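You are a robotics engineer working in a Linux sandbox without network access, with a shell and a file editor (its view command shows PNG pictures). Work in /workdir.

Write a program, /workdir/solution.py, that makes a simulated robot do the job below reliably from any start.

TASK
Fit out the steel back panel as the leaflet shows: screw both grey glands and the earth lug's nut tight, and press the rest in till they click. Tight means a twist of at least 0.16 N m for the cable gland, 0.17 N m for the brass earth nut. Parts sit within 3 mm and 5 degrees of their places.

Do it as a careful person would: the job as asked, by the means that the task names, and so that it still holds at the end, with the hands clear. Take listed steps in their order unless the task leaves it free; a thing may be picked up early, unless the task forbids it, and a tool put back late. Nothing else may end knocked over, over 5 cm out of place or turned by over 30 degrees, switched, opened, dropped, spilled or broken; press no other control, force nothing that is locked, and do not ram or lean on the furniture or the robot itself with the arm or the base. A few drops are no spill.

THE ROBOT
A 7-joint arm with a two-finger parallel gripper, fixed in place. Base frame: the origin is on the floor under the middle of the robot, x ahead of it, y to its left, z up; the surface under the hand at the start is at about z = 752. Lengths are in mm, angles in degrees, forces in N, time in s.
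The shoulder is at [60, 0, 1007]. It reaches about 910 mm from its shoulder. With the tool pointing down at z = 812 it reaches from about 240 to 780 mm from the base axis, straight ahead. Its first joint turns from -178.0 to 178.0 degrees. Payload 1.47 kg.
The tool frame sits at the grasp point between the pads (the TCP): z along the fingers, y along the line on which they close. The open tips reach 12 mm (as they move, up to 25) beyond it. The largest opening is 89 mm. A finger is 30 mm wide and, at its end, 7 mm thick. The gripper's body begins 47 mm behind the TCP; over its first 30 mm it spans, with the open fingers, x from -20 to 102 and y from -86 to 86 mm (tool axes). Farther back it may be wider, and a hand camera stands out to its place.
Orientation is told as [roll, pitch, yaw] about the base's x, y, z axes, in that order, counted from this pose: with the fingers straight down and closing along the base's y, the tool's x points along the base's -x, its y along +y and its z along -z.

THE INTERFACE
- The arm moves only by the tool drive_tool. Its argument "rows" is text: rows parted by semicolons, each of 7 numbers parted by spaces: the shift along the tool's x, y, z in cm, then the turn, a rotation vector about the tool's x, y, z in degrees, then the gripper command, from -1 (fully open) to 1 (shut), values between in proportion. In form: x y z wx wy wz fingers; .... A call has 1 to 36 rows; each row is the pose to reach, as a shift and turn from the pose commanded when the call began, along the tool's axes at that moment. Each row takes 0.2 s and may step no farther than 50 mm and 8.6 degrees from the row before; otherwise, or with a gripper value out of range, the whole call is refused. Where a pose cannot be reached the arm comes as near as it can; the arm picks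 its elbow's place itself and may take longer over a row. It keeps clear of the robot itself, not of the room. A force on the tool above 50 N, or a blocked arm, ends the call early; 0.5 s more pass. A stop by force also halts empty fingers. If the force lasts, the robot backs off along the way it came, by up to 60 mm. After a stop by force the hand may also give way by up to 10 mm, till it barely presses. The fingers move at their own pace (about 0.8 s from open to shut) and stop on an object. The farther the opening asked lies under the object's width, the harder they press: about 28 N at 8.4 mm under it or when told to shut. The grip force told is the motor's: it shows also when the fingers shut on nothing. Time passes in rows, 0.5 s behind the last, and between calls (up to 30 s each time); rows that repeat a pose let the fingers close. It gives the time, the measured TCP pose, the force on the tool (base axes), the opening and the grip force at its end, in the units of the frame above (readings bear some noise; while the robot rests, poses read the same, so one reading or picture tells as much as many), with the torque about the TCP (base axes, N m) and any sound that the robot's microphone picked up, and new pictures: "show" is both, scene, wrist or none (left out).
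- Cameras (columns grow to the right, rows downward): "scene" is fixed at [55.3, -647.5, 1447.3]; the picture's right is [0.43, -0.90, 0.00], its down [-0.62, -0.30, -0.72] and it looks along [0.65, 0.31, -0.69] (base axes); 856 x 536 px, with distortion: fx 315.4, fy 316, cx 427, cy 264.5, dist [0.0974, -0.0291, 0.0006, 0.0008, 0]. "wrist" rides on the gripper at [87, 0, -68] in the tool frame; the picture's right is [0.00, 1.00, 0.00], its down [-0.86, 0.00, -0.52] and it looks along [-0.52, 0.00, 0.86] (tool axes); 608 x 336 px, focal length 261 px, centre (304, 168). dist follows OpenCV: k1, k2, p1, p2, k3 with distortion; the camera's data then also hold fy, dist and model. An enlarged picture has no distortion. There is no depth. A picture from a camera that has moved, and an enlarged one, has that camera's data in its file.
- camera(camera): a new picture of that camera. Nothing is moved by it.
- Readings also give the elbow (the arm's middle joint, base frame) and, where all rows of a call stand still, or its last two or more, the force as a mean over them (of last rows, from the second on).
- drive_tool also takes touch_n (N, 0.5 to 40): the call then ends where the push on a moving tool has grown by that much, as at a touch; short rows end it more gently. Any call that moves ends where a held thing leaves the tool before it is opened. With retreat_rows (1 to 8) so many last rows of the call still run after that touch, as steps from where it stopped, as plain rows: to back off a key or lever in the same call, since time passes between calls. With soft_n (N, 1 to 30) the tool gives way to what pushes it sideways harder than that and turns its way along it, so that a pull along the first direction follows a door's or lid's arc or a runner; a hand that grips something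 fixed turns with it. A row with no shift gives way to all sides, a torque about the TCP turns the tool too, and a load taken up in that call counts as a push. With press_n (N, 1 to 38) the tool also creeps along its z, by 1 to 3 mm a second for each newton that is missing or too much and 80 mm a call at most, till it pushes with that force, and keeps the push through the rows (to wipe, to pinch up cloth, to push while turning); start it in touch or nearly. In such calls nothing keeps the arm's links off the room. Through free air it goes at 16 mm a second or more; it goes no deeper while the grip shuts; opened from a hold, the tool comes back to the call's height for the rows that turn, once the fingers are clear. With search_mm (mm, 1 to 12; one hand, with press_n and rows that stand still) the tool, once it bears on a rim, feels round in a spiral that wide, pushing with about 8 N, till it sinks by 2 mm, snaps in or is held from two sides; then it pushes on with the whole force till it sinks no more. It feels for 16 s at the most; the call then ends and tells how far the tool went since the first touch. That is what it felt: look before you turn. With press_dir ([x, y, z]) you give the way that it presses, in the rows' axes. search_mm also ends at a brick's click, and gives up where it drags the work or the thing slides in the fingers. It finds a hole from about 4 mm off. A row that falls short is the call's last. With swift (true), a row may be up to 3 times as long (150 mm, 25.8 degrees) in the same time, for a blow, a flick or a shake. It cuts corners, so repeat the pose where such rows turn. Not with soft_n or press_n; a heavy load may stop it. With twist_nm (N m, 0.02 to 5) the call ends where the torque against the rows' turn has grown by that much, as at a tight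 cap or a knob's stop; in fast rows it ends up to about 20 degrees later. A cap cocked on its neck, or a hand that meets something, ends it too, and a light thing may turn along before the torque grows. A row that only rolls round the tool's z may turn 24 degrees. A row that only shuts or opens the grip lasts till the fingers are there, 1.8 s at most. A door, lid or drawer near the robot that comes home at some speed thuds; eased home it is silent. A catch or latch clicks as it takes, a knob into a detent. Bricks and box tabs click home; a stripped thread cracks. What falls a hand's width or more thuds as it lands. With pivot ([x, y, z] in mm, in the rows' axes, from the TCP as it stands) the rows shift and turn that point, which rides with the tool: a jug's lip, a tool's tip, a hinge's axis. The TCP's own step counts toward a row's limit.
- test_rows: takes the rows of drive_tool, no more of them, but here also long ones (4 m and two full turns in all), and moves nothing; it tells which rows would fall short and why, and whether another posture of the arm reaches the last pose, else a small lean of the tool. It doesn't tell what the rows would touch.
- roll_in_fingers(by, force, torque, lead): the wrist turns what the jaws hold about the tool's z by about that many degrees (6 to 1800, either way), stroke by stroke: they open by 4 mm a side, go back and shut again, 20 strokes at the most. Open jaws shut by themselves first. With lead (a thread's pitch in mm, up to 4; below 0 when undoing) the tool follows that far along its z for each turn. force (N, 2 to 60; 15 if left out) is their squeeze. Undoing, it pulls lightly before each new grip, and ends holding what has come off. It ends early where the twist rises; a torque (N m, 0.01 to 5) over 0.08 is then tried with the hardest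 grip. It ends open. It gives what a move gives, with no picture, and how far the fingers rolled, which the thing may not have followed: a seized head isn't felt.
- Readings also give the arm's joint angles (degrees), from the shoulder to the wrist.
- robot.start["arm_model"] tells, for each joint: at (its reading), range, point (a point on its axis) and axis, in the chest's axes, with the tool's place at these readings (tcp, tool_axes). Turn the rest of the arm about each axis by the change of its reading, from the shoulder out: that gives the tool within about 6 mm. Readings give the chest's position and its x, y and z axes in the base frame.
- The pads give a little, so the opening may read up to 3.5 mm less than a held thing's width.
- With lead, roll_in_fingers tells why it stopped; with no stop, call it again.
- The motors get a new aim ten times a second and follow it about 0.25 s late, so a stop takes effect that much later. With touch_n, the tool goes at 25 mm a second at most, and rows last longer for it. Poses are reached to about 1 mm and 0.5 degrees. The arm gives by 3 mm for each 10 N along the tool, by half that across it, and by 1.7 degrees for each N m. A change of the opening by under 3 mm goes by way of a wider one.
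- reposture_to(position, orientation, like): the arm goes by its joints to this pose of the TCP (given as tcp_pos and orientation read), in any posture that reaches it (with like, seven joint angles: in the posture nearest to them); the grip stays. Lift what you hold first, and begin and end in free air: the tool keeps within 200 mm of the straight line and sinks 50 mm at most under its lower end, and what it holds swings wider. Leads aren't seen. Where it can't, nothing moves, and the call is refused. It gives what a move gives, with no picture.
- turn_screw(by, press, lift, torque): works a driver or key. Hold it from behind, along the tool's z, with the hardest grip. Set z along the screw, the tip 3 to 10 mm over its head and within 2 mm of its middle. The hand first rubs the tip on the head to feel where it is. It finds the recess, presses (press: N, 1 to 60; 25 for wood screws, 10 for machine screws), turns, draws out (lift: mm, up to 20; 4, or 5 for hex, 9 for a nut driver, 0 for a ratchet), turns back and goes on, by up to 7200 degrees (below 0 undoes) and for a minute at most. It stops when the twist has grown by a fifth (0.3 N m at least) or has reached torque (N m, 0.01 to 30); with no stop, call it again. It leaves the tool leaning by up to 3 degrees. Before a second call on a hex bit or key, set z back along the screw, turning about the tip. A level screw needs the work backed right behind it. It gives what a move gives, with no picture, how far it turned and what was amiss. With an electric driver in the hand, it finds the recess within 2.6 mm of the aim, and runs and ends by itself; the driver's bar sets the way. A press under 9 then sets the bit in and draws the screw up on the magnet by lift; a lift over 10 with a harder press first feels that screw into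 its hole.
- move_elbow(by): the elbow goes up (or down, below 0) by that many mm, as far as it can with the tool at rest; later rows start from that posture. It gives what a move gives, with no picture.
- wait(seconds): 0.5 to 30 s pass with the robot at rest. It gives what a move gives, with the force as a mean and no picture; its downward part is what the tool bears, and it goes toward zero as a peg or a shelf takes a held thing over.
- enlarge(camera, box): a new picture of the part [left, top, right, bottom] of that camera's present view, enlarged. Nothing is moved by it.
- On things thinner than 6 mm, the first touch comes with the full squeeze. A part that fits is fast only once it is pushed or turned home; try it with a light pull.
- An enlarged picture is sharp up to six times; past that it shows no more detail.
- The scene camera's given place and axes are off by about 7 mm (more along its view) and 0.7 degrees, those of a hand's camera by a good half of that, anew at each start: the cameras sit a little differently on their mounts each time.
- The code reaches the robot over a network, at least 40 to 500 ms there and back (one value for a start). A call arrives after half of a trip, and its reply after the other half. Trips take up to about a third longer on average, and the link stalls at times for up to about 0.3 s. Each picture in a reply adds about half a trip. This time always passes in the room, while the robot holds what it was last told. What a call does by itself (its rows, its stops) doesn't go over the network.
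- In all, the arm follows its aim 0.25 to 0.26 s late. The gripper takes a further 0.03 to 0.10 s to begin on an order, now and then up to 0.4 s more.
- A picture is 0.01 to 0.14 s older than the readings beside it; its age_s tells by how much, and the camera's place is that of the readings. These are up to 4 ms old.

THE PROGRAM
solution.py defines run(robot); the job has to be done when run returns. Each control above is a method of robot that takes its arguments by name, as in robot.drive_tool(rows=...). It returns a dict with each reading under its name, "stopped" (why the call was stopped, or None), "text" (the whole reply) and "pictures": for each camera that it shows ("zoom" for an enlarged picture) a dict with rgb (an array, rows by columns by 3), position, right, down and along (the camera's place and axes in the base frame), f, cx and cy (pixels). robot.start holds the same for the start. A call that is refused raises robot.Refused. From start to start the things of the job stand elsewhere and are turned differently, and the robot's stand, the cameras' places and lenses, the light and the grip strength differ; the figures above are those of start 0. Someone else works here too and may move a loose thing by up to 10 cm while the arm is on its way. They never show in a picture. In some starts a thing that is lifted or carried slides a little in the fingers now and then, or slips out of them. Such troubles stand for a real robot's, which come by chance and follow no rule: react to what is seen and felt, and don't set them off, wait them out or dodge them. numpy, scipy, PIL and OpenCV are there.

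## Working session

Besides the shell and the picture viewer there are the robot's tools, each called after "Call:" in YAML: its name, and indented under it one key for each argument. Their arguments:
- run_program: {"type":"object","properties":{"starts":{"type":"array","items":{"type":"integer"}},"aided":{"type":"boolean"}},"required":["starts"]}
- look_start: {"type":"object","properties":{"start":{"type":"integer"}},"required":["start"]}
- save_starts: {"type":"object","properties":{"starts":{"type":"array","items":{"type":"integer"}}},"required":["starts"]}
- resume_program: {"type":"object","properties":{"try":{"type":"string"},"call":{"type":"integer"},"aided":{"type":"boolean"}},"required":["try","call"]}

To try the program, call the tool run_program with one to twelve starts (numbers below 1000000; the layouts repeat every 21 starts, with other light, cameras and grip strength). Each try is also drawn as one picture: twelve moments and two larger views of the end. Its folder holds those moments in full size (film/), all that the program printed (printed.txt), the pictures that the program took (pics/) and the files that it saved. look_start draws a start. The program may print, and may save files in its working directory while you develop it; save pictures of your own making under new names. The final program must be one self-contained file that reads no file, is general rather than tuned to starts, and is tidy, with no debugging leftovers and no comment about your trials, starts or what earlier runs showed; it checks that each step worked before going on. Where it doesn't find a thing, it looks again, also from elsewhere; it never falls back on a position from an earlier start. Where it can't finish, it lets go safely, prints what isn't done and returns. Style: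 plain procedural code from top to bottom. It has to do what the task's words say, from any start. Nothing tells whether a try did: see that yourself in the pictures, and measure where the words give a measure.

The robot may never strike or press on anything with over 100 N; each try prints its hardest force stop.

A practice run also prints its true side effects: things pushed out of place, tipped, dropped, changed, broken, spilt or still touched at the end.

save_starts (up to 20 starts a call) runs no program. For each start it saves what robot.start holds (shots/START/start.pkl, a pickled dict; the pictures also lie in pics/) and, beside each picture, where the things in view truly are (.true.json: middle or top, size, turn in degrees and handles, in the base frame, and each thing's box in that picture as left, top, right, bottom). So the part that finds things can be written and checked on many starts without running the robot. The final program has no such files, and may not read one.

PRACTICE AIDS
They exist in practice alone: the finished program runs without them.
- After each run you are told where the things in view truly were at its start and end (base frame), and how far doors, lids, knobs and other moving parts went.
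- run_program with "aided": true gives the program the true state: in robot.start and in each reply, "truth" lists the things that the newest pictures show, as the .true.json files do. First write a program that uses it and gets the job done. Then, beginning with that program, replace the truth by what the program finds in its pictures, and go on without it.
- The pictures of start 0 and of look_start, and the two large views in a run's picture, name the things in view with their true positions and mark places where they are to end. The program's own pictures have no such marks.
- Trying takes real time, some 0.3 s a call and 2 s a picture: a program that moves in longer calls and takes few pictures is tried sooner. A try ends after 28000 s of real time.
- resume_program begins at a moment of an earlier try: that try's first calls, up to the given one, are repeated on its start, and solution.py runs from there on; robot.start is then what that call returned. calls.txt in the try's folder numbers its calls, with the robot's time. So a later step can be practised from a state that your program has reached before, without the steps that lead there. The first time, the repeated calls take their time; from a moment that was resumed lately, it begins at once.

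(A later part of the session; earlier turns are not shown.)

```bash
cd /workdir && cat src/g_look.py src/h_grasp.py
```

```text
# ---------------------------------------------------------------- fitting a part's shape to pictures

def prepare(view, kind):
    """A view with its picture made ready for fitting: colour, and likeness to the part, sharp and soft."""
    layers = np.dstack([view.rgb * S.balance, colours(view)[kind.colour]]).astype(np.float32)
    sharp, soft = (cv2.GaussianBlur(layers, None, blur) for blur in (0.9, 2.5))
    return SimpleNamespace(**vars(view), sharp=sharp, soft=soft)


def visible_edges(kind, p, R, eye):
    """Points on the edges that an eye sees, the directions across them, their weights, and which bound the colour."""
    edges, eye = kind.edges, (eye - p) @ R
    front, other_front = (np.sum((eye - edges.at) * normal, 1) > 0 for normal in (edges.one, edges.other))
    use = np.nonzero((front != other_front) | (front & edges.crease))[0]
    at, way = edges.at[use], unit(eye - edges.at[use])
    hidden, inner = np.zeros((2, len(use)), bool)
    for planes in kind.planes:
        slope = way @ planes[:, :3].T
        meet = -(at @ planes[:, :3].T + planes[:, 3] + 0.2) / np.where(np.abs(slope) < 1e-6, 1e-6, slope)
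        enter, leave = np.where(slope < 0, meet, -999).max(1), np.where(slope >= 0, meet, 999).min(1)
        hidden |= (enter < leave) & (leave > 0.1)
        inner |= enter < leave
    use, way, outer = use[~hidden], way[~hidden], ~inner[~hidden]
    across = np.cross(edges.along[use], way)
    weight = edges.length[use] * np.linalg.norm(across, axis=1) * np.where(outer, 1, 0.5)
    across = unit(across * np.sign(np.sum(across * (edges.one + edges.other)[use], 1) + 1e-9)[:, None])
    return p + edges.at[use] @ R.T, across @ R.T, weight, outer & edges.coloured[use]


def contrast(one, other):
    """How far two colours lie apart, hue counting more than brightness."""
    change = one[..., :3] - other[..., :3]
    grey = change.mean(-1, keepdims=True)
    return np.linalg.norm(0.6 * grey + 1.5 * (change - grey), axis=-1)


def find_edges(view, at, across, bounds, reach):
    """How far across each model edge the picture's edge lies, and how sure that is."""
    spacing = max(np.mean(np.linalg.norm(at - view.at, axis=1)) / view.f, 0.2)
    steps = spacing * np.arange(-int(reach / spacing) - 6, int(reach / spacing) + 7)
    pixels = project(view, at[:, None] + across[:, None] * steps[:, None])
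    seen = sample(view.sharp, pixels, np.nan)
    change = np.nan_to_num(contrast(seen[:, :-2], seen[:, 2:]))
    before, middle, after = change[:, 3:-5], change[:, 4:-4], change[:, 5:-3]
    level = np.nan_to_num(seen[:, 5:-5, 1]) + 25
    sure = np.tanh((middle - 0.6 * np.minimum(change[:, :-8], change[:, 8:])) / level / 0.07)
    inside, outside = np.nan_to_num(seen[:, 1:-9, 3]), np.nan_to_num(seen[:, 9:-1, 3])
    sure *= np.where(bounds[:, None], 0.1 + 0.3 * inside + 0.6 * np.clip(inside - outside, 0, 1), 0.7)
    sure *= (middle >= before) & (middle > after)
    offsets = steps[5:-5] + spacing * np.clip(0.5 * (after - before) / (2 * middle - after - before + 1e-6), -0.5, 0.5)
    best = np.arange(len(at)), np.argmax(sure * np.exp(-2 * (offsets / (reach + 0.3)) ** 2), 1)
    return offsets[best], np.maximum(sure[best], 0)


def refine(kind, p, R, views, reaches, loose=(5, 5, 5, 30, 30, 30), frame=np.eye(3), resting=True):
    """Moves a pose till the part's edges lie on the pictures' edges; also gives each view's score.

    loose tells how far it is likely to shift along and turn about the frame's axes.
    """
    stiffness = np.diag(1 / np.r_[loose[:3], np.radians(loose[3:])] ** 2)
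    moved = np.zeros(6)
    for reach in reaches:
        middle = p + R @ kind.middle
        normal, pull, scores = stiffness.copy(), -stiffness @ moved, []
        for view in views:
            at, across, weight, bounds = visible_edges(kind, p, R, view.at)
            offsets, sure = find_edges(view, at, across, bounds & resting, reach)
            usual = weight.sum() / 2 + kind.girth
            if resting:
                weight = weight * in_sight(at + 0.7 * Z, view.at)
            scores.append((sure * np.exp(-2 * offsets ** 2) - 0.15) @ weight / usual)
            J = np.hstack([across @ frame, np.cross(at - middle, across) @ frame])
            trust = weight * sure ** 2 / (1 + (2.5 * offsets / reach) ** 2) / (0.3 * reach + 0.3) ** 2
            normal += J.T * trust @ J
            pull += J.T @ (trust * offsets)
        step = np.linalg.solve(normal, pull)
        moved += step
        R = Rotation.from_rotvec(frame @ step[3:]).as_matrix() @ R
        p = middle + frame @ step[:3] - R @ kind.middle
    return p, R, np.array(scores)


def attitudes(kind):
    """Ways that a part of this kind may be turned as it lies."""
    period, flat = kind.period, kind.middle[2] < 9
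    for tilt in (0, 180):
        for spin in np.arange(0, period, 12 if flat or period < 90 else 22.5) if period else [0]:
            yield turn(Z, spin) @ turn(Y, tilt)
    for tilt in () if flat else (45, 90) if period else (22, 45, 68, 92):
        for bearing in range(0, 360, 30):
            for spin in (0, period / 2) if period else [0]:
                yield turn(Z, bearing) @ turn(Y, tilt) @ turn(Z, spin)


def rest_height(kind, R, middles, heights):
    """How high a part's middle lies when it rests on a height map, at bench places of its middle."""
    points = (kind.points - kind.middle) @ R.T @ S.axes
    points = points[np.argsort(points[:, 2])[:int(0.7 * len(points)):2]]
    return (height_at(heights, middles[:, None, :2] + points[:, :2]) - points[:, 2]).max(1)


def rough_poses(kind, views, point, spread):
    """The best place for each attitude on a coarse grid round a point, as (score, p, R)."""
    low, high = -grow(-S.ground, 3), grow(S.ground, 2)
    grid = np.stack(np.meshgrid(*[np.arange(-half, half + 1, 2.5) for half in spread], [0]), -1).reshape(-1, 3)
    grid = (grid + to_bench(point)) * [1, 1, 0]
    found = []
    for R in attitudes(kind):
        lowest, highest = (rest_height(kind, R, grid, heights) for heights in (low, high))
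        middles = np.vstack([(grid + (lowest + up)[:, None] * Z)[lowest + up < highest + 1] for up in (0, 3, 6, 9, 12)])
        middles = on_bench(*middles.T)
        score, nominal = 0, middles.mean(0)
        for view in views:
            at, across, weight, bounds = (a[::3] for a in visible_edges(kind, nominal - R @ kind.middle, R, view.at))
            places = (middles - nominal)[:, None] + at
            inside, outside = (sample(view.soft, project(view, places + side * across)) for side in (-1.2, 1.2))
            edge = np.tanh(contrast(inside, outside) / (inside[..., 1] + outside[..., 1] + 50) / 0.06)
            match = 0.4 * edge + bounds * (0.8 * inside[..., 3] - 0.6 * outside[..., 3])
            score += match @ weight / weight.sum() / len(views)
        found.append((score.max(), middles[score.argmax()] - R @ kind.middle, R))
    return sorted(found, key=lambda pose: -pose[0])


def fit_pose(kind, views, point, spread):
    """The pose in which a part of this kind best explains the pictures, as (score, p, R)."""
    views = [prepare(view, kind) for view in views]
    low, high = -grow(-S.ground, 1), grow(S.heights, 1)

    def polish(p, R):
        p, R, scores = refine(kind, p, R, views, (3, 2.5, 2, 1.5, 1.2, 1, 0.7))
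        middle = to_bench(p + R @ kind.middle)[None]
        lowest, highest = (rest_height(kind, R, middle, heights)[0] for heights in (low, high))
        afloat = middle[0, 2] - np.clip(middle[0, 2], lowest, highest)
        fit = (scores.mean() - 0.05 * np.clip(abs(afloat) - 0.8, 0, 3), p, R)
        if 0.8 < abs(afloat) < 5:
            p, R, scores = refine(kind, p - afloat * Z, R, views, (2.5, 2, 1.5, 1.2, 1, 0.7), (5, 5, 0.01, 2, 2, 30))
        return max(fit, (scores.mean() if abs(afloat) < 5 else -1, p, R), key=lambda fit: fit[0])

    rough = rough_poses(kind, views, point, spread)
    rough.insert(0, next(pose for pose in rough if pose[2][2, 2] > 0.99))
    best = max((polish(p, R) for _, p, R in rough[:9]), key=lambda fit: fit[0])
    if best[0] < CLEAR_FIT:
        best = max([best] + [polish(p, R) for _, p, R in rough[9:20]], key=lambda fit: fit[0])
    if best[0] < CLEAR_FIT or best[2][2, 2] < 0.999:
        for axis in np.vstack([np.eye(3), -np.eye(3)] * 2):
            _, p, R = best
            turned = turn(axis, 16) @ R
            best = max(best, polish(p + (R - turned) @ kind.middle, turned), key=lambda fit: fit[0])
    return best


# ---------------------------------------------------------------- choosing a grasp
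# A grasp's p and R are the part's pose in the tool frame, and its pose is the tool's as it takes the part.
# A direct one can seat the part. Any other puts it down, with the part's direction "up" upward.

def spins(kind):
    """The turns about its axis that leave a part looking the same."""
    return np.arange(0, 360, kind.period or 15)


def tool_at(p, R, held_p, held_R):
    """The tool's poses that give a held part the poses p, R."""
    axes = R @ np.swapaxes(held_R, -1, -2)
    return p - (axes @ held_p[..., None])[..., 0], axes


def crowding(p, R, width, opening):
    """What it costs to come to tool poses and work the fingers there; infinite where there is no room."""
    fingers, body = hand_points(opening)
    fingers = np.vstack([fingers, hand_points(width)[0][::2]])
    left = np.nonzero(gap(p, R, fingers[fingers[:, 2] > tip_reach(opening) - 1], S.grown[0]) > 0.8)[0]
    for back in (0, 8, 20, 40):
        left = left[gap(p[left] - back * R[left, :, 2], R[left], fingers[::3], S.grown[0]) > 0.8]
        left = left[gap(p[left] - back * R[left, :, 2], R[left], body, S.grown[-1]) > 4]
    cost = np.full(len(p), np.inf)
    for margin, heights in zip(MARGINS, S.grown):
        left = left[gap(p[left], R[left], fingers, heights) > 0.8]
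        cost[left] = 60 / margin - 60 / MARGINS[-1]
    return cost


def handiest(p, R, cost, width, opening, best=np.inf, suits=lambda k: True):
    """The whole cost and the number of the cheapest tool pose with room and reach; None if none beats best."""
    tilt = angle(R[:, :, 2], -Z)
    cost = np.where(tilt < 68, cost + tilt / 6, np.inf)
    order, winner = np.argsort(cost), None
    for first in range(0, len(order), 250):
        left = order[first:first + 250]
        left = left[cost[left] < best]
        if not len(left):
            break
        cost[left] += crowding(p[left], R[left], width, opening)
        for back, up in ((0, 0), (0, 45), (STAND_OFF, 0)):
            left = left[cost[left] < best]
            if len(left):
                q, reachable = inverse(p[left] - back * R[left, :, 2] + up * Z, R[left])
                strain = (np.abs(q[:, 4]) + np.abs(q[:, 6])) / 200 + 2 * ramp(q[:, 3], 40, 15)
                cost[left] += np.where(reachable & arm_clear(q), strain, np.inf)
        for k in left[np.argsort(cost[left])]:
            if cost[k] < best and suits(k):
                best, winner = cost[k], k
    return best, winner


def seat_pose(job, held, spare=0):
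    """The pose in which a held part is best seated, if need be to within spare mm; None where there is none."""
    R = S.axes @ turn(Z, spins(KINDS[job.kind]))
    _, k = handiest(*tool_at(job.p + spare * Z, R, held.p, held.R), 0, held.width, held.width + 7)
    return None if k is None else (job.p, R[k])


def rest_pose(held, near, job=None, spare=0):
    """A pose for a held part on a free, flat and well reached place; None where there is none.

    For a job, a part that can't stand upright yet is laid so that the next grasp can right it further.
    The hand has to be able to bring it to within spare mm over that place.
    """
    kind = KINDS[held.kind]
    places = np.stack(np.meshgrid(np.arange(-540, 541, 10), np.arange(MAT[2] + 40, 250, 10)), -1).reshape(-1, 2)
    level = np.uint8((grow(S.heights, 1) == -grow(-S.heights, 1)) & (S.heights <= BOARD_TOP))
    room = height_at(cv2.distanceTransform(level, cv2.DIST_L2, 3), places) - np.abs(kind.points[:, 0]).max()
    spots = on_bench(*places.T, height_at(S.heights, places))
    reach = np.linalg.norm((spots - S.shoulder)[:, :2], axis=1)
    cost = (np.maximum(np.abs(reach - 470) - 70, 0) / 6 + np.maximum(45 - room, 0)
            + np.maximum(-150 - places[:, 1], 0) / 2 + np.linalg.norm(spots - near, axis=1) / 60)
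    chosen = []
    for k in np.argsort(cost):
        if room[k] > 12 and len(chosen) < 16 and all(np.linalg.norm(spots[k] - spots[other]) > 35 for other in chosen):
            chosen.append(k)
    chosen, yaw = (a.ravel() for a in np.meshgrid(chosen, np.arange(0, 360, 15)))
    R = turn(Z, yaw) @ swing(held.up, Z)
    p = spots[chosen] - R @ kind.middle * [1, 1, 0] - (kind.points @ held.up).min() * Z
    heading = np.abs(angle(R[:, :, 2] * [1, 1, 0], (p - S.shoulder) * [1, 1, 0]) - 55) * (held.up[2] < 0.9)
    tilt, tries = angle(held.up, Z), iter(range(15, 0, -1))

    def leads_on(k):
        laid = SimpleNamespace(kind=held.kind, p=p[k], R=R[k])
        return not (job and tilt > 5 and next(tries, 0)) or plan_grasp(laid, job, steepest=tilt - 5, placed=False)

    cost = cost[chosen] + heading / 10 + (tilt > 5) * 10 * S.dice.random(len(p))
    tool = tool_at(p + (held.fall + spare) * Z, R, held.p, held.R)
    _, k = handiest(*tool, cost, held.width, held.across + 6, suits=leads_on)
    return None if k is None else (p[k], R[k])


def grasps(kind, hold, across):
    """Ways to take a part by a band.

    Gives the part's poses in the hand, their costs, which of them can seat it, the least tilt
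    at which each can put it on a flat (NaN for none), and how far above the flat the fingers leave it.
    """
    low, high, width, _, breadth = hold
    half = (high - low) / 2
    lean, aside, depth, slide = (a.ravel() for a in np.meshgrid(
        np.arange(-165, 181, 15), np.arange(-10, 11, 2), np.arange(half - 9, half + 5),
        np.unique(np.array([-1, 0, 1]) * max(breadth / 2 - 20, 0))))
    over, along = np.meshgrid(np.array([-0.35, 0, 0.35]) * min(breadth, 30), np.linspace(-half, half, 9))
    sin, cos = np.sin(np.radians(lean))[:, None, None], np.cos(np.radians(lean))[:, None, None]
    inside = np.minimum(15 - np.abs(aside[:, None, None] + along * sin - over * cos),
                        depth[:, None, None] + along * cos + over * sin)
    covered = 2 * half * ramp(inside, 0, 4).mean(1)  # how much of three lines up the band the pads meet
    cost = 60 / (covered.mean(1) + 0.01) + (np.abs(aside) + np.abs(slide)) / 2
    R = (turn(Y, lean) @ DOWN).transpose(0, 2, 1)
    p = np.c_[aside, 0 * aside, tip_reach(width) - depth] - R[:, :, 2] * (low + half) - R[:, :, 0] * slide[:, None]
    fingers, body = (np.vstack(points) for points in zip(hand_points(width), hand_points(across + 6)))
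    tilts, falls = np.full((2, len(p)), np.nan)
    for tilt in np.outer(kind.rests[::-1], (-1, 1)).ravel():
        up = turn(Y, tilt - lean) @ Z @ DOWN
        floor = np.sum(p * up, 1) + (kind.points @ turn(Z, hold[3]) @ turn(Y, tilt) @ Z).min()
        fall = np.maximum(floor + np.maximum(1 - (up @ fingers.T).min(1), 5 - (up @ body.T).min(1)), 0)
        suits = (fall <= 12 * (abs(tilt) == 90)) & (up[:, 2] < -0.4)
        tilts[suits], falls[suits] = tilt, fall[suits]
    fine = covered.max(1) > 2.4
    seats = (lean == 0) & (slide == 0) & (depth < half - 1.2)
    return p[fine], R[fine], cost[fine], seats[fine], tilts[fine], falls[fine]


def squared_up(part):
    """A part's pose without a tilt too small to be real, and with a round part's y axis level."""
    kind, axis, R = KINDS[part.kind], part.R[:, 2], part.R
    if not kind.period:
        R = turn(Z, np.degrees(np.arctan2(axis[1], axis[0]))) @ turn(Y, angle(axis, Z))
    for axis in R.T:
        if abs(axis[2]) > 0.996:
            R = swing(axis, np.sign(axis[2]) * Z) @ R
    p = part.p + (part.R - R) @ kind.middle
    middle = to_bench(p + R @ kind.middle)
    afloat = middle[2] - rest_height(kind, R, middle[None], S.ground)[0]
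    return p - afloat * Z * (abs(afloat) < 1.5), R


def plan_grasp(part, job=None, skew=(0, 0, 0), steepest=np.inf, placed=True):
    """The best grasp of a part: one that can seat it for a job, else one that can put it down in a better way.

    With a skew (degrees about the part's axes) the closing fingers have to square the part up.
    steepest limits the tilt at which it is put down; placed asks that there is a place for that.
    """
    kind, (origin, axes) = KINDS[part.kind], squared_up(part)
    skewed = axes @ Rotation.from_rotvec(skew, degrees=True).as_matrix()
    origin = origin + (axes - skewed) @ kind.middle - 0.2 * abs(skew[0]) * Z
    best, winner, places = np.inf, None, {}

    def grasp_number(k):
        way, spin = divmod(k, len(turns))
        tilt, fall = (0, 0) if direct else (tilts[way], falls[way])
        return SimpleNamespace(kind=part.kind, p=held_p[way], R=held_R[k], pose=(p[k], R[k]), direct=direct,
                               up=turns[spin].T @ turn(Y, tilt) @ Z, fall=fall,
                               width=hold[2], across=across, opening=across + slack)

    def has_place(k):
        key = (hold, direct, k // len(turns))
        if key not in places:
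            grasp = grasp_number(k)
            places[key] = seat_pose(job, grasp) if direct else not placed or rest_pose(grasp, origin)
        return bool(places[key])

    for direct, hold in [(True, kind.holds[0])] * bool(job) + [(False, hold) for hold in kind.holds]:
        across = max(np.ptp(kind.points @ turn(Z, hold[3]) @ Y), hold[2]) + 0.6 * np.linalg.norm(skew)
        held_p, leaning, cost, seats, tilts, falls = grasps(kind, hold, across)
        if not direct:
            cost += 45 + np.abs(tilts) + 6 * falls
        cost[~(seats if direct else np.abs(tilts) < steepest)] = np.inf
        turns = turn(Z, -hold[3] - spins(kind))
        held_R = (leaning[:, None] @ turns).reshape(-1, 3, 3)
        p, R = tool_at(origin, skewed, np.repeat(held_p, len(turns), 0), held_R)
        cost = np.repeat(cost, len(turns)) + np.where(np.abs(R[:, 2, 1]) < 0.55, 40 * np.abs(R[:, 2, 1]), np.inf)
        for slack, dear in ((11, 0), (5, 15)):
            best, k = handiest(p, R, cost + dear, hold[2], across + slack, best, has_place)
            winner = winner if k is None else grasp_number(k)
    return winner
```

```bash
cd /workdir && cat src/i_act.py
```

```text
# ---------------------------------------------------------------- looking at one part

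def middle_of(part):
    return part.p + part.R @ KINDS[part.kind].middle if part.kind else part.p


def colour_from_afar(name):
    return "brass" if name == "lug" else KINDS[name].colour


def may_be(part, name):
    if part.kind:
        return part.kind == name
    return part.colour == colour_from_afar(name) and (name != "grille" or part.width > 35)


def forget(part):
    S.parts = [other for other in S.parts if other is not part]


def picture_of(kind, p, R):
    """An enlarged picture of a part in a pose, ready for fitting."""
    return prepare(zoom_on(p + R @ kind.middle, 0.8 * kind.girth + 35), kind)


def inspect(part):
    """Finds a part's kind and pose from several sides; forgets it where none is there."""
    update_world(part)
    names = [name for name in KINDS if may_be(part, name)]
    point, spread = middle_of(part), (15, 15) if part.kind or part.width > 35 or "lug" in names else (7.5, 7.5)
    (u, v, _), (u0, u1, v0, v1, _) = to_bench(point), POCKETS[0]
    pocket = part.colour == "black" and not part.kind and u0 < u < u1 and v0 < v < v1  # dark even when empty
    if pocket:
        point, spread = on_bench((u0 + u1) / 2, (v0 + v1) / 2, BOARD_TOP), (32, 12)
    span = 150 if pocket or "grille" in names else 85
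    views, best = [], (-1,)
    set_fingers(FULL_OPENING if span > 100 else max(S.opening, 30))
    poses = viewpoints(point, 5)
    for batch in (poses[:3], poses[3:]):
        views += [zoom_on(point, span) for pose in batch if travel(*pose)]
        if len(views) > 1:
            best = max(((*fit_pose(KINDS[name], views, point, spread), name) for name in names), key=lambda fit: fit[0])
        if best[0] > CLEAR_FIT:
            break
    dev_inspect(part, best, views)  # DEV
    if best[0] < FAINT_FIT:
        S.stale |= part.sure and not pocket
        S.blanks.append(part)
        forget(part)
        return False
    found = best[1] + best[2] @ KINDS[best[3]].middle
    part.steady = bool(part.kind) and np.linalg.norm(found - point) < 2
    part.score, part.p, part.R, part.kind = best
    part.solid = part.sure = part.fresh = True
    S.parts = [other for other in S.parts
               if other is part or other.seated or np.linalg.norm(middle_of(other) - found) > 14]
    return True


def still_there(part):
    """Whether the camera sees a part where it was."""
    kind = KINDS[part.kind]
    view = picture_of(kind, part.p, part.R)
    p, _, (score,) = refine(kind, part.p, part.R, [view], (3, 2, 1.5, 1, 0.7), (3, 3, 0.2, 1, 1, 3))
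    dev_log("last look", round(score, 2), (p - part.p).round(1))  # DEV
    return score > 0.4 * part.score and np.linalg.norm(p - part.p) < 2.2


def holding():
    """Whether the shut fingers are as far apart as the held part is wide."""
    if S.held is not None and not S.held.width - 6 < S.reply["opening"] < S.held.across + 2:
        dev_log("LOST", S.reply["opening"], to_bench(S.p).round(), S.reply["stopped"])  # DEV
        S.held, S.stale = None, True
    return S.held is not None


def measure_hold():
    """Looks how the part sits between the fingers, and takes it over where it has slid."""
    held, kind = S.held, KINDS[S.held.kind]
    p, R = S.p + S.R @ held.p, S.R @ held.R
    view, fits = picture_of(kind, p, R), []
    for along, down, pitch in SLIDES:
        turned = turn(S.R[:, 1], pitch) @ R
        start = p + (R - turned) @ kind.middle + S.R @ [along, 0, down]
        *pose, (score,) = refine(kind, start, turned, [view], (2.5, 2, 1.5, 1, 0.7, 0.7), (1.5, 0.3, 1.5, 1, 4, 1),
                                 frame=S.R, resting=False)
        fits.append((score + 0.04 * (along == down == pitch == 0), *pose))
    score, seen_p, seen_R = max(fits, key=lambda fit: fit[0])
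    slid = S.R.T @ (seen_p - p + (seen_R - R) @ kind.middle)
    pitch = Rotation.from_matrix(S.R.T @ seen_R @ R.T @ S.R).as_rotvec(degrees=True)[1]
    dev_hold(view, score, slid, pitch, seen_p, seen_R)  # DEV
    if score > FAINT_FIT and (np.linalg.norm(slid) > 2 or abs(pitch) > 5):
        turned = turn(Y, pitch * (abs(pitch) > 3)) @ held.R
        held.p, held.R = held.p + slid * [1, 0, 1] + (held.R - turned) @ kind.middle, turned


# ---------------------------------------------------------------- handling one part

def go_near(p, R, way, least):
    """Travels to the nearest pose in free air on a way out from a tool pose, with its load if it has one."""
    loaded = holding()
    for distance in least + np.array([0, 10, 20, 35, 55, 80]):
        arrived = hand_clear((p + distance * way)[None], R[None])[0] and travel(p + distance * way, R)
        if arrived or loaded != holding():
            return arrived and loaded == holding()
    return False


def creep_to(p, R, step, touch):
    """Moves in short rows; False where the hand or its load touches something on the way."""
    return follow(line(S.aim, (S.aim[0] + p - S.p, R @ S.R.T @ S.aim[1]), step), touch_n=touch)


def lower_to_touch():
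    creep_to(S.p - to_bench(S.p)[2] * Z, S.R, 1, 3)


def let_go(opening):
    """Opens the fingers and draws the hand back along them."""
    S.held = None
    set_fingers(opening)
    p, R = S.aim
    near = (p - 12 * R[:, 2], R)
    follow(line(S.aim, near, 4) + line(near, (p - STAND_OFF * R[:, 2], R), 17) + [(p - STAND_OFF * R[:, 2], R)])


def pick(part, grasp):
    """Takes a part and lifts it; False where it isn't in the hand afterwards."""
    p, R = grasp.pose
    part.fresh = False
    set_fingers(grasp.opening)
    if not go_near(p, R, -R[:, 2], STAND_OFF) or not (still_there(part) or part.steady):
        return False
    if creep_to(p - 28 * R[:, 2], R, 5, 4) and creep_to(p - 4 * R[:, 2], R, 2, 4) and creep_to(p, R, 1, 3):
        settle_at(p, R)
    dev_log("at grasp", (S.R.T @ (S.p - p)).round(1), S.reply["stopped"])  # DEV
    if np.linalg.norm(S.p - p) < 3.2:
        grasp.p = grasp.p + R.T @ (p - S.p) * [1, 0, 1]
        set_fingers(0)
        dev_log("gripped", S.reply["opening"], S.reply["grip_force"], S.reply["ft_force"])  # DEV
        if grasp.width - 5 < S.reply["opening"] < grasp.across + 2:
            S.held = grasp
            forget(part)
            update_world()
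            near = (S.aim[0] + 9 * Z, S.aim[1])
            follow(line(S.aim, near, 3) + line(near, (near[0] + 27 * Z, near[1]), 9))
            return holding()
    let_go(grasp.opening)
    return False


def put_down(part, job):
    """Puts the held part on a free place, as upright as the grasp allows, or else where the hand is."""
    pose = rest_pose(S.held, S.p, job, 1) or rest_pose(S.held, S.p, job, 4)
    if pose and go_near(*tool_at(*pose, S.held.p, S.held.R), Z, 20):
        measure_hold()
        p, R = tool_at(*pose, S.held.p, S.held.R)
        if creep_to(p + (S.held.fall + 6) * Z, R, 3, 4):
            creep_to(p - 1.5 * Z, R, 0.5, 2.5)
        dev_log("put", to_bench(pose[0]).round(), (S.p - p).round(1), S.reply["ft_force"], S.reply["stopped"] is not None)  # DEV
    elif holding():
        dev_log("PUT HERE", pose is None)  # DEV
        lower_to_touch()
    if holding():
        part.p, part.R = S.p + S.R @ S.held.p, S.R @ S.held.R
        S.parts.append(part)
        let_go(S.held.across + 6)


def drag_nearer(part):
    """Slides and turns a part under the finger tips, so that it lies nearer and points at the robot."""
    update_world(part)
    kind, part.fresh = KINDS[part.kind], False
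    points = (kind.points - kind.middle) @ part.R.T
    top = middle_of(part) + points[:, 2].max() * Z
    set_fingers(max(np.ptp(kind.points[:, 0]) - 30, 0))
    moves = []
    for way, spin in product(np.vstack([ring(length, 0, 16) for length in (15, 40, 70)]), (0, -20, 20, -40, 40)):
        shares = np.linspace(0.25, 1, 7)
        swept = to_bench(middle_of(part) + shares[:, None, None] * way + points @ turn(Z, -spin * shares))
        if (swept[..., 2] > height_at(S.grown[1], swept) - 2).all() and swept[..., 1].min() > MAT[2] + 10:
            out = (top + way - S.shoulder) * [1, 1, 0]
            moves.append((np.linalg.norm(out) - 150 * abs(unit(out) @ turn(Z, spin) @ part.R[:, 0]), way, spin))
    for (_, way, spin), lean in product(sorted(moves, key=lambda move: move[0])[:8], (25, 35, 45, 55)):
        R = turn(Z, azimuth(top) + 180 + spin * np.array([-0.7, 0.3])) @ turn(Y, lean) @ DOWN
        p = [top, top + way] - R @ [-15, 0, tip_reach(S.opening)]
        if (inverse(p, R)[1] & hand_clear(p + 3 * Z, R, 0)).all() and go_near(p[0], R[0], Z, 15):
            if not creep_to(p[0] - 3 * Z, R[0], 1, 2):
                end = (S.aim[0] + p[1] - p[0], R[1])
                follow(line(S.aim, end, 2.5), press_n=4, press_dir=(S.R.T @ -Z).tolist())
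                dev_log("dragged", lean, spin, (way @ S.axes).round(), (S.p - p[1]).round(1), S.reply["ft_force"], dev_text())  # DEV
                part.R = turn(Z, spin) @ part.R
                part.p = top + way - points[:, 2].max() * Z - part.R @ kind.middle
            shift(30 * Z, 6)
            return


# ---------------------------------------------------------------- fitting one part
# p and R are the tool's pose with the held part seated.

def press(force, **search):
    """Presses straight down; with a search it feels round for the hole and ends with the push eased."""
    follow([S.aim] * 5, press_n=force, press_dir=(S.R.T @ -Z).tolist(), **search)
    dev_log("press", force, search.get("search_mm", 0), S.reply["ft_force"], dev_text())  # DEV
    push = np.array(S.reply["ft_force"])
    if search and push[2] > 4:
        follow([(S.aim[0] + push * [0.15, 0.15, 0.25], S.aim[1])] * 2)
        dev_log("eased", S.reply["ft_force"], dev_text())  # DEV


def clicked():
    """Whether the last sound was that of a catch taking."""
    return S.heard[-1:] == ["snap"]


def click_in(job, p):
    """Presses the held part into its hole; tells whether it is in, clicked or not."""
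    for search in (3, 6):
        press(14, search_mm=search)
        dev_log("depth", (S.p - p).round(1))  # DEV
        if clicked() or not holding() or S.p[2] - p[2] < job.rise - 1.2:
            return clicked() or holding()
    return False


def poke(job):
    """Presses a part that stands in its hole home with the shut finger tips."""
    set_fingers(0)
    p = job.p + (KINDS[job.kind].points[:, 2].max() + tip_reach(0)) * Z
    R = plumb(S.R)
    if creep_to(p + (job.rise + 3) * Z, R, 4, 4):
        creep_to(p, R, 1, 3)
    for force in (22, 34):
        if S.p[2] - p[2] < job.rise - 1 and not clicked():
            press(force)
    let_go(0)


def slip_on(job, p, R):
    """Lowers the lug's ring over the stud, trying round about where it lands on top."""
    for offset in np.vstack([[0, 0, 0], ring(1.1, 0, 6), ring(2.2, 0, 12)]):
        settle_at(p + offset + (job.rise + 1.5) * Z, R)
        creep_to(p + offset - 1 * Z, R, 0.6, 2)
        dev_log("lug", (offset @ S.axes).round(1), ((S.p - p) @ S.axes).round(1), S.reply["ft_force"])  # DEV
        if not holding():
            return False
        if S.p[2] - p[2] < job.rise - 4:
            if S.p[2] - p[2] > 2:
                press(4)
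            return True
        shift(2.5 * Z, 1.5)
    return False


def start_thread(job, p, R):
    """Lowers a gland or the nut till it rests on the first thread; tells whether it is in."""
    thread = job.turns * job.lead / 360
    creep_to(p, R, 0.5, 2.5)
    dev_log("lowered", (S.p - p).round(1), job.rise, S.reply["ft_force"])  # DEV
    if S.p[2] - p[2] > thread + (job.rise - thread) / 4 and holding():
        press(9, search_mm=3)
        dev_log("searched", (S.p - p).round(1))  # DEV
    return holding() and S.p[2] - p[2] < thread + (job.rise - thread) / 2


def roll(job, by, torque):
    """Turns a gland or the nut; tells how far the fingers went and why they stopped."""
    take(S.robot.roll_in_fingers(by=by, force=15, lead=np.sign(by) * job.lead, torque=torque))
    dev_log("roll", to_bench(S.p).round(1), dev_text())  # DEV
    S.held, S.opening = None, S.reply["opening"]
    return abs(S.reply["fingers rolled"]), S.reply["stopped"] or ""


def over_thread(job, left):
    """The tool's pose for turning a gland or the nut that has so many degrees left to go."""
    low, _, width, _, _ = KINDS[job.kind].holds[0]
    return job.p + (low + 2 + tip_reach(width) + max(left, 0) * job.lead / 360) * Z, plumb(job.axes)


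def tighten(job, left):
    """Screws a gland or the nut down by the degrees left and pulls it up.

    False where it falls out, or where it jams early; then it is undone again.
    """
    for _ in range(5):
        p = over_thread(job, left)[0]
        if np.linalg.norm(S.p - p) > 1.8 or angle(S.R[:, 2], -Z) > 2:
            dev_log("recentre", (S.p - p).round(1))  # DEV
            set_fingers(max(S.opening, job.opening))
            settle_at(p, plumb(S.R))
        rolled, why = roll(job, 1800, job.torque)
        left -= rolled
        if "nothing" in why:
            return False
        if "twist" in why or left < -900:
            break
    if left < 0.3 * job.turns:
        roll(job, 80, 1.15 * job.torque)
        return True
    for _ in range(2):
        if "off its thread" in roll(job, -min((job.turns - left) / 2 + 180, 1000), 0.5)[1]:
            break
    return False


def looks_seated(job, R):
    """Whether the camera sees a part in a job's place, at its full depth."""
    kind = KINDS[job.kind]
    view = picture_of(kind, job.p, R)
    fits = [refine(kind, job.p + up * Z, R @ turn(Z, spin), [view], (2.5, 2, 1.5, 1, 0.7), (0.5, 0.5, 3, 2, 2, 10))
            for up in (0, 4) for spin in ((0, 20, 40) if job.kind == "gland" else (0,))]
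    p, _, (score,) = max(fits, key=lambda fit: fit[2][0])
    dev_seated(job, score, p - job.p, view, _)  # DEV
    return score > FAINT_FIT and abs(p[2] - job.p[2]) < 2.8


def seat(part, job):
    """Carries the held part to its place and fits it. It stays in the hand where it doesn't go in."""
    held = S.held
    pose = seat_pose(job, held, 2)
    if pose is None or not go_near(*tool_at(*pose, held.p, held.R), Z, job.rise + 14):
        return
    measure_hold()
    p, R = tool_at(*pose, held.p, held.R)
    if angle(R[:, 2], -Z) > 15 or np.isinf(crowding(p[None] + 2 * Z, R[None], held.width, held.width + 7)[0]):
        return
    S.heard, inside = [], False
    job.axes, job.opening = R, (held.across if job.lead else held.width) + 7
    if creep_to(p + (job.rise + 3) * Z, R, 3, 4):
        settle_at(p + (job.rise + 1.5) * Z, R)
        inside = start_thread(job, p, R) if job.lead else slip_on(job, p, R) if job.kind == "lug" else click_in(job, p)
    if not inside:
        shift((job.rise + 14) * Z, 5)
        return
    home = not job.lead or tighten(job, job.turns)
    let_go(job.opening)
    if not job.lead and job.kind != "lug":
        if not clicked():
            poke(job)
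        home = clicked()
    part.p, part.R = pose
    S.parts.append(part)
    part.seated = home and (looks_seated(job, pose[1]) or inspect(part) and np.linalg.norm(part.p - job.p) < 2.5)
    dev_log("DONE" if part.seated else "NOT DONE", job.kind, S.heard)  # DEV


# ---------------------------------------------------------------- the lug's direction

def come_down_to(p, R, opening):
    """Brings the open fingers down round a fitted part; False where they don't get there."""
    set_fingers(opening)
    if go_near(p, R, Z, 25) and creep_to(p + 4 * Z, R, 2, 4) and creep_to(p, R, 1, 3):
        settle_at(p, R)
    return np.linalg.norm(S.p - p) < 2.5


def lug_turn(lug):
    """By how many degrees the camera sees the lug turned round its stud; None where it isn't made out."""
    kind, stud = KINDS["lug"], lug.p + S.axes @ LUG_EYE
    update_world(next(part for part in S.parts if part.kind == "lug" and part.seated))
    views = [picture_of(kind, lug.p, S.axes) for pose in viewpoints(lug.p + 5 * Z, 2, slants=(28, 42)) if travel(*pose)]
    if not views:
        return None
    fits = [refine(kind, stud - R @ LUG_EYE, R, views, (2.5, 2, 1.5, 1, 0.7), (1, 1, 0.3, 1, 1, 10))
            for R in S.axes @ turn(Z, np.arange(-48, 49, 6))]
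    _, R, scores = max(fits, key=lambda fit: fit[2].mean())
    u, v, _ = R[:, 0] @ S.axes
    dev_lug(np.degrees(np.arctan2(v, u)), scores, views, _, R, fits)  # DEV
    return np.degrees(np.arctan2(v, u)) if scores.mean() > FAINT_FIT else None


def swing_lug(lug, turned):
    """Takes the lug by its tail and swings it round the stud to its place."""
    stud, tail = lug.p + S.axes @ LUG_EYE, S.axes @ ([6, 0, tip_reach(12) + 2] - LUG_EYE)
    poses = [(stud + spin @ tail, spin @ plumb(lug.axes)) for spin in turn(Z, np.linspace(turned, 0, 12))]
    if come_down_to(*poses[0], lug.opening + 2):
        set_fingers(0)
        follow(poses + poses[-1:])
    dev_log("swung", S.reply["ft_force"], S.reply["opening"])  # DEV
    let_go(lug.opening)


def align_lug(lug, nut=None):
    """Sees to it that the lug's tail points the right way. A nut that is on is slackened for that."""
    turned = lug_turn(lug)
    for _ in range(3):
        if turned is None or abs(turned) < 2.5:
            break
        if nut and come_down_to(*over_thread(nut, 0), nut.opening):
            roll(nut, -SLACK, 0.5)
            let_go(nut.opening)
            turned = lug_turn(lug) or turned
        swing_lug(lug, turned)
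        if nut:
            if not (come_down_to(*over_thread(nut, SLACK), nut.opening) and tighten(nut, SLACK)):
                return False
            let_go(nut.opening)
        turned = lug_turn(lug)
    return turned is not None and abs(turned) < 4.5
```

```bash
cd /workdir && cat src/j_job.py devlog.py lint.py lg.sh an.sh
```

```text
# ---------------------------------------------------------------- the job

def list_jobs():
    """The leaflet's steps: which part goes where, and how far above its seat (rise) it first meets its place.

    axes and opening are the hand's as it fits the part.
    """
    jobs = []
    for name, u, v in PLACES:
        kind = KINDS[name]
        lead, torque, turns = THREADS.get(name, (0, 0, 0))
        h = PANEL_TOP + {"lug": 0, "nut": LUG_SHEET}.get(name, -kind.seat)
        rise = STUD_TOP - h if name in ("lug", "nut") else kind.seat
        jobs.append(SimpleNamespace(kind=name, p=on_bench(u, v, h), rise=rise, lead=lead, torque=torque, turns=turns,
                                    axes=None, opening=None, done=False))
    return jobs


def survey(colour, offset):
    """Looks over the whole bench for loose parts; what is new since the first look may be of the colour given."""
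    set_fingers(FULL_OPENING)
    views = overview(np.add(STATIONS, offset))
    S.balance = white_balance(views)
    maps = [colours(view) for view in views]
    S.furnished = S.furnished or place_furniture(views, maps)
    spots = spot_parts(views, maps)
    S.parts = [part for part in S.parts if part.seated]
    if not any(part.kind == "lug" for part in S.parts):
        u0, u1, v0, v1, h = LUG_REST
        spots.append(loose_part("brass", on_bench((u0 + u1) / 2, (v0 + v1) / 2, h + 4), 1.0, 40, True))
    if S.first is None:
        S.first = (views, [deepcopy(spot) for spot in spots if spot.solid])
    else:
        spots += spot_changes(S.first[0], views, S.first[1] + S.parts + [spot for spot in spots if spot.solid], colour)
    for spot in spots:
        blanks = sum(np.linalg.norm(spot.p - middle_of(old)) < 12 for old in S.blanks if old.colour == spot.colour)
        if blanks:
            spot.score, spot.solid, spot.sure = min(spot.score, 0.3) * (blanks < 2 or spot.score > 0.8), False, False
    S.parts += spots
    S.stale = False
    update_world()
    dev_survey()  # DEV


def find(name):
    """A loose part of a kind whose pose has just been measured; None where the bench needs a new look."""
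    while not S.stale:
        likely = [one for one in S.parts if may_be(one, name) and not one.seated and (one.kind or one.score > 0.2)]
        if not likely:
            break
        part = max(likely, key=lambda one: (one.fresh, bool(one.kind), name == "grille" and one.width > 48, one.score))
        if (part.fresh or inspect(part)) and part.kind == name:
            return part
    return None


def neighbours(part):
    """The loose parts that may be in the way of the hand at a part, the nearest first."""
    def room(other):
        return np.linalg.norm(middle_of(other) - middle_of(part)) - (other.width + part.width) / 2

    loose = [other for other in S.parts if other is not part and other.solid and not other.seated]
    return sorted((other for other in loose if room(other) < 50), key=room)


def choose_grasp(part, job):
    """A grasp of a part, if need be after a close look at its neighbours; None where there is none."""
    update_world(part)
    grasp = plan_grasp(part, job)
    unknown = [other for other in neighbours(part) if not other.kind]
    if unknown and grasp is None:
        for other in unknown:
            inspect(other)
        update_world(part)
        grasp = plan_grasp(part, job)
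    for skew in SKEWS:
        grasp = grasp or plan_grasp(part, None, skew)
    dev_grasp(part, grasp)  # DEV
    return grasp


def do(job):
    """Finds a part for a job, rights it or clears the way to it where need be, and fits it."""
    offsets, stuck = list(SURVEY_OFFSETS), 0
    for _ in range(20):
        if S.stale and offsets:
            survey(colour_from_afar(job.kind), offsets.pop(0))
        if S.stale or stuck > 4:
            break
        part = find(job.kind)
        if part is None:
            S.stale = True
            continue
        grasp, wanted = choose_grasp(part, job), part
        for other in neighbours(wanted):
            if grasp is None and (other.fresh or inspect(other)):
                part, grasp = other, choose_grasp(other, None)
        if grasp is None:
            stuck += 1
            drag_nearer(wanted)
        elif pick(part, grasp):
            if grasp.direct:
                seat(part, job)
            if part.seated:
                return True
            if holding():
                put_down(part, job if part is wanted else None)
    return False


def do_all(jobs):
    """Does the jobs in their order, till one can't be done."""
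    lug = next(job for job in jobs if job.kind == "lug")
    for job in jobs:
        job.done = do(job)
        if not job.done:
            return
        if job.kind in ("lug", "nut"):
            lug.done = align_lug(lug, None if job is lug else job)


def run(robot):
    start = robot.start
    S.robot, S.opening, S.held, S.heard = robot, FULL_OPENING, None, []
    S.shoulder = start["chest position"] + start["arm_model"]["point"][0] @ np.array(start["chest axes"])
    S.mount, S.dice = np.zeros(6), np.random.default_rng(0)
    S.parts, S.blanks = [], []  # what lies on the bench, and the places that proved empty
    S.first, S.stale = None, True  # the first survey, and whether a new one is due
    S.ground, S.furnished = draw_ground(), False
    S.furniture = np.float32(map_places(np.array([0, 140]), 0)[1] > 0) * LEAFLET_SIZE[2]  # till it has been seen
    take(start)
    update_world()
    if not locate_panel():
        print("Nothing is done: the panel was not found.")
        return
    dev_start()  # DEV
    jobs = list_jobs()
    jobs = dev_jobs(jobs)  # DEV
    try:
        do_all(jobs)
    except robot.Refused as refusal:
        print(f"A move was refused: {refusal}")
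    if holding():
        lower_to_touch()
        let_go(S.held.opening)
    shift(60 * Z)
    dev_end()  # DEV
    left = [job.kind for job in jobs if not job.done]
    print("Not done: " + ", ".join(left) if left else "The panel is fitted out.")


import pickle, time, os
LOG = open("log.txt", "w")
def dev_log(*a):
    print(f"{S.reply['clock']:.0f}", *a, file=LOG, flush=True)
def dev_text():
    keep = [l[:90] for l in S.reply["text"].splitlines() if l.split(":")[0].split(" ")[0] in ("heard", "stopped", "the", "fingers", "strokes")]
    return keep
def dev_truth(point, name=None):
    T = getattr(S, "dev_truth", [])
    T = [t for t in T if np.linalg.norm(t["centre"] - point) < 30]
    if not T: return "no truth"
    t = min(T, key=lambda t: np.linalg.norm(t["centre"] - point))
    return f"truth {t['name']} e{(point - t['centre']).round(1)} t{t['tilt']}"
_zoom = zoom
def zoom(times, pixel):
    half = np.array([WIDTH, HEIGHT]) / 2 / np.clip(times, 1, 6)
    middle = np.clip(pixel, half, [WIDTH, HEIGHT] - half)
    box = [int(round(edge)) for edge in np.r_[middle - half, middle + half]]
    r = S.robot.enlarge(camera="wrist", box=box)
    S.dev_truth = r.get("truth") or []
    return corrected(r["pictures"]["zoom"], S.mount)
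def dev_overlay(view, kind, p, R, tag, size=240):
    at, ac, w, b = visible_edges(kind, p, R, view.at); c = project(view, p + R @ kind.middle)
    px = project(view, at); half = max(np.abs(px - c).max() * 1.4, 40); k = size / 2 / half
    im = cv2.warpAffine(view.rgb, np.float32([[k, 0, size / 2 - k * c[0]], [0, k, size / 2 - k * c[1]]]), (size, size), flags=cv2.INTER_CUBIC)
    if kind.colour == "black": im = (255 * (im / 255.) ** .6).astype(np.uint8)
    for q, bb in zip(px, b): cv2.circle(im, tuple(((q - c) * k * 16 + size * 8).astype(int)), 12, (255, 0, 255) if bb else (255, 160, 0), -1, cv2.LINE_AA, 4)
    cv2.putText(im, f"{S.reply['clock']:.0f} {tag}", (3, 14), 0, .45, (255, 255, 0), 1)
    S.dev_n = getattr(S, "dev_n", 0) + 1
    cv2.imwrite(f"ov_{S.dev_n:03d}_{tag.split()[0]}.jpg", im[..., ::-1])
def dev_inspect(part, best, views):
    if best[0] == -1: return dev_log("inspect: no views", part.colour, to_bench(part.p).round())
    k = KINDS[best[3]]; m = best[1] + best[2] @ k.middle
    dev_log("inspect", part.colour, f"{part.score:.2f} ->", best[3], f"{best[0]:.2f}", to_bench(m).round(1), f"t{angle(best[2][:, 2], Z):.0f}", len(views), dev_truth(m))
    if best[0] < 0.45:
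        for v in views: dev_overlay(v, k, best[1], best[2], f"insp {best[3]} {best[0]:.2f}")
def dev_hold(view, score, slid, pitch, p, R):
    k = KINDS[S.held.kind]
    dev_log("hold", f"{score:.2f}", slid.round(1), round(pitch, 1), dev_truth(p + R @ k.middle))
    dev_overlay(view, k, p, R, f"hold {score:.2f} {slid[0]:.1f} {slid[2]:.1f} {pitch:.0f}")
    pickle.dump((view.given, S.mount, S.balance, S.held, S.p, S.R, S.dev_truth), open(f"hold_{S.dev_n:03d}.pkl", "wb"))
def dev_seated(job, score, off, view, R):
    k = KINDS[job.kind]
    dev_log("seated?", job.kind, f"{score:.2f}", off.round(1), dev_truth(job.p + S.axes @ k.middle))
    dev_overlay(view, k, job.p + off, R, f"seat {score:.2f} {off[2]:.1f}")
def dev_grasp(part, g):
    dev_log("--- grasp", part.kind, None if g is None else f"direct {g.direct} lean {angle(g.R[:, 2], -Z):.0f} tool {angle(g.pose[1][:, 2], -Z):.0f} x {(g.p + g.R @ KINDS[g.kind].middle)[0]:.0f} open {g.opening:.0f} rest {angle(g.up, Z):.0f}")
def dev_start():
    dev_log("origin", S.origin.round(2), "mount", S.mount.round(2), "yaw", round(bench_yaw(), 2))
def dev_survey():
    dev_log("SURVEY", " ".join(f"{p.colour}:{p.score:.2f}/{p.width:.0f}@{to_bench(p.p)[0]:.0f},{to_bench(p.p)[1]:.0f}" for p in S.parts if p.score > 0.2 and not p.seated))
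def dev_jobs(jobs):
    return jobs
def dev_end():
    dev_log("heard", S.heard, "cpu", round(time.process_time()))

def dev_cal(views):
    keep = (S.mount, S.origin, S.axes)
    miss = calibrate(views); seen = [len(hole_pixels(corrected(v.given, S.mount), 5)) for v in views]
    dev_log("cal", round(miss, 3), seen, S.mount.round(2), S.origin.round(1))
    if miss > 0.3: pickle.dump(([v.given for v in views], keep), open(f"cal_{S.reply['clock']:.0f}.pkl", "wb"))
    S.mount, S.origin, S.axes = keep

def dev_lug(turned, scores, views, p, R, fits):
    T = [t for t in S.dev_truth if "lug" in t["name"]]
    dev_log("LUG", round(turned, 1), scores.round(2), [(t["yaw"] - bench_yaw() + 270 + 180) % 360 - 180 for t in T],
            "others", sorted({(round(float(f[2].mean()), 2), round(float(np.degrees(np.arctan2(*(f[1][:, 0] @ S.axes)[1::-1]))))) for f in fits})[::-1][:4])
    for v in views: dev_overlay(v, KINDS["lug"], p, R, f"lug {turned:.1f}")
import ast,builtins,sys
t=ast.parse(open('/workdir/solution.py').read())
top=set(dir(builtins))
for n in t.body:
    for m in ([n] if isinstance(n,(ast.FunctionDef,)) else ast.walk(n)):
        if isinstance(m,ast.FunctionDef): top.add(m.name)
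        elif isinstance(m,ast.Name) and isinstance(m.ctx,ast.Store): top.add(m.id)
        elif isinstance(m,ast.alias): top.add((m.asname or m.name).split('.')[0])
used=set()
for n in t.body:
    loc={m.id for m in ast.walk(n) if isinstance(m,ast.Name) and isinstance(m.ctx,ast.Store)}|{m.arg for m in ast.walk(n) if isinstance(m,ast.arg)}|{m.name for m in ast.walk(n) if isinstance(m,(ast.FunctionDef,ast.ExceptHandler))}
    for m in ast.walk(n):
        if isinstance(m,ast.Name) and isinstance(m.ctx,ast.Load):
            used.add(m.id)
            if m.id not in loc|top: print('undefined',m.id,m.lineno)
    if isinstance(n,ast.FunctionDef):
        sh=(loc-{n.name})&(top-set(dir(builtins)))-{'_'}
        if sh: print('shadow',n.name,sh)
print('unused',top-set(dir(builtins))-used-{'run'})
# usage: sh lg.sh RUN from to
awk -v a=${2:-0} -v b=${3:-99999} '$1>=a && $1<=b' runs/$1/log.txt | grep -v -E "^[0-9]+ (at grasp \[-?0\.[0-9]? +-?0\.[0-9]? +-?0\.[0-9]? ?\] None|gripped|TRAVEL STOP|last look 0.[4-9]|seated\? [a-z ]+ 0.[2-9])" | awk '{k=$2; if((k=="REFUSED"||k=="NO") && last==k) next; last=k; print}' | sed -e "s/the tool went since the first touch: /went/" -e "s/'stopped in row 5: it sank and bears again.*/sank/" -e "s/stopped: the twist at the wrist rose to the torque asked for/TORQUE/" -e "s/truth [a-z ]* e/e/" -e 's/  */ /g' | cut -c1-${4:-150}
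# anomalies of runs: sh an.sh RUN...
for r in "$@"; do echo "== $r"; grep -E "NOT DONE|LOST|NO WAY|REFUSED|PUT HERE|grasp [a-z ]* None|dragged|TRAVEL|no views|eased|recentre|swung|LUG|press (22|34|14 6)|^[0-9]+ (heard|SURVEY|put)" runs/$r/log.txt | sed -e "s/SURVEY.*/SURVEY/" -e "s/ put .*/ put/" -e "s/REFUSED.*/REFUSED/" -e "s/ others.*//" -e "s/the tool went since the first touch: /went/" -e 's/  */ /g' | cut -c1-110 | tr '\n' '|'; echo; done
```

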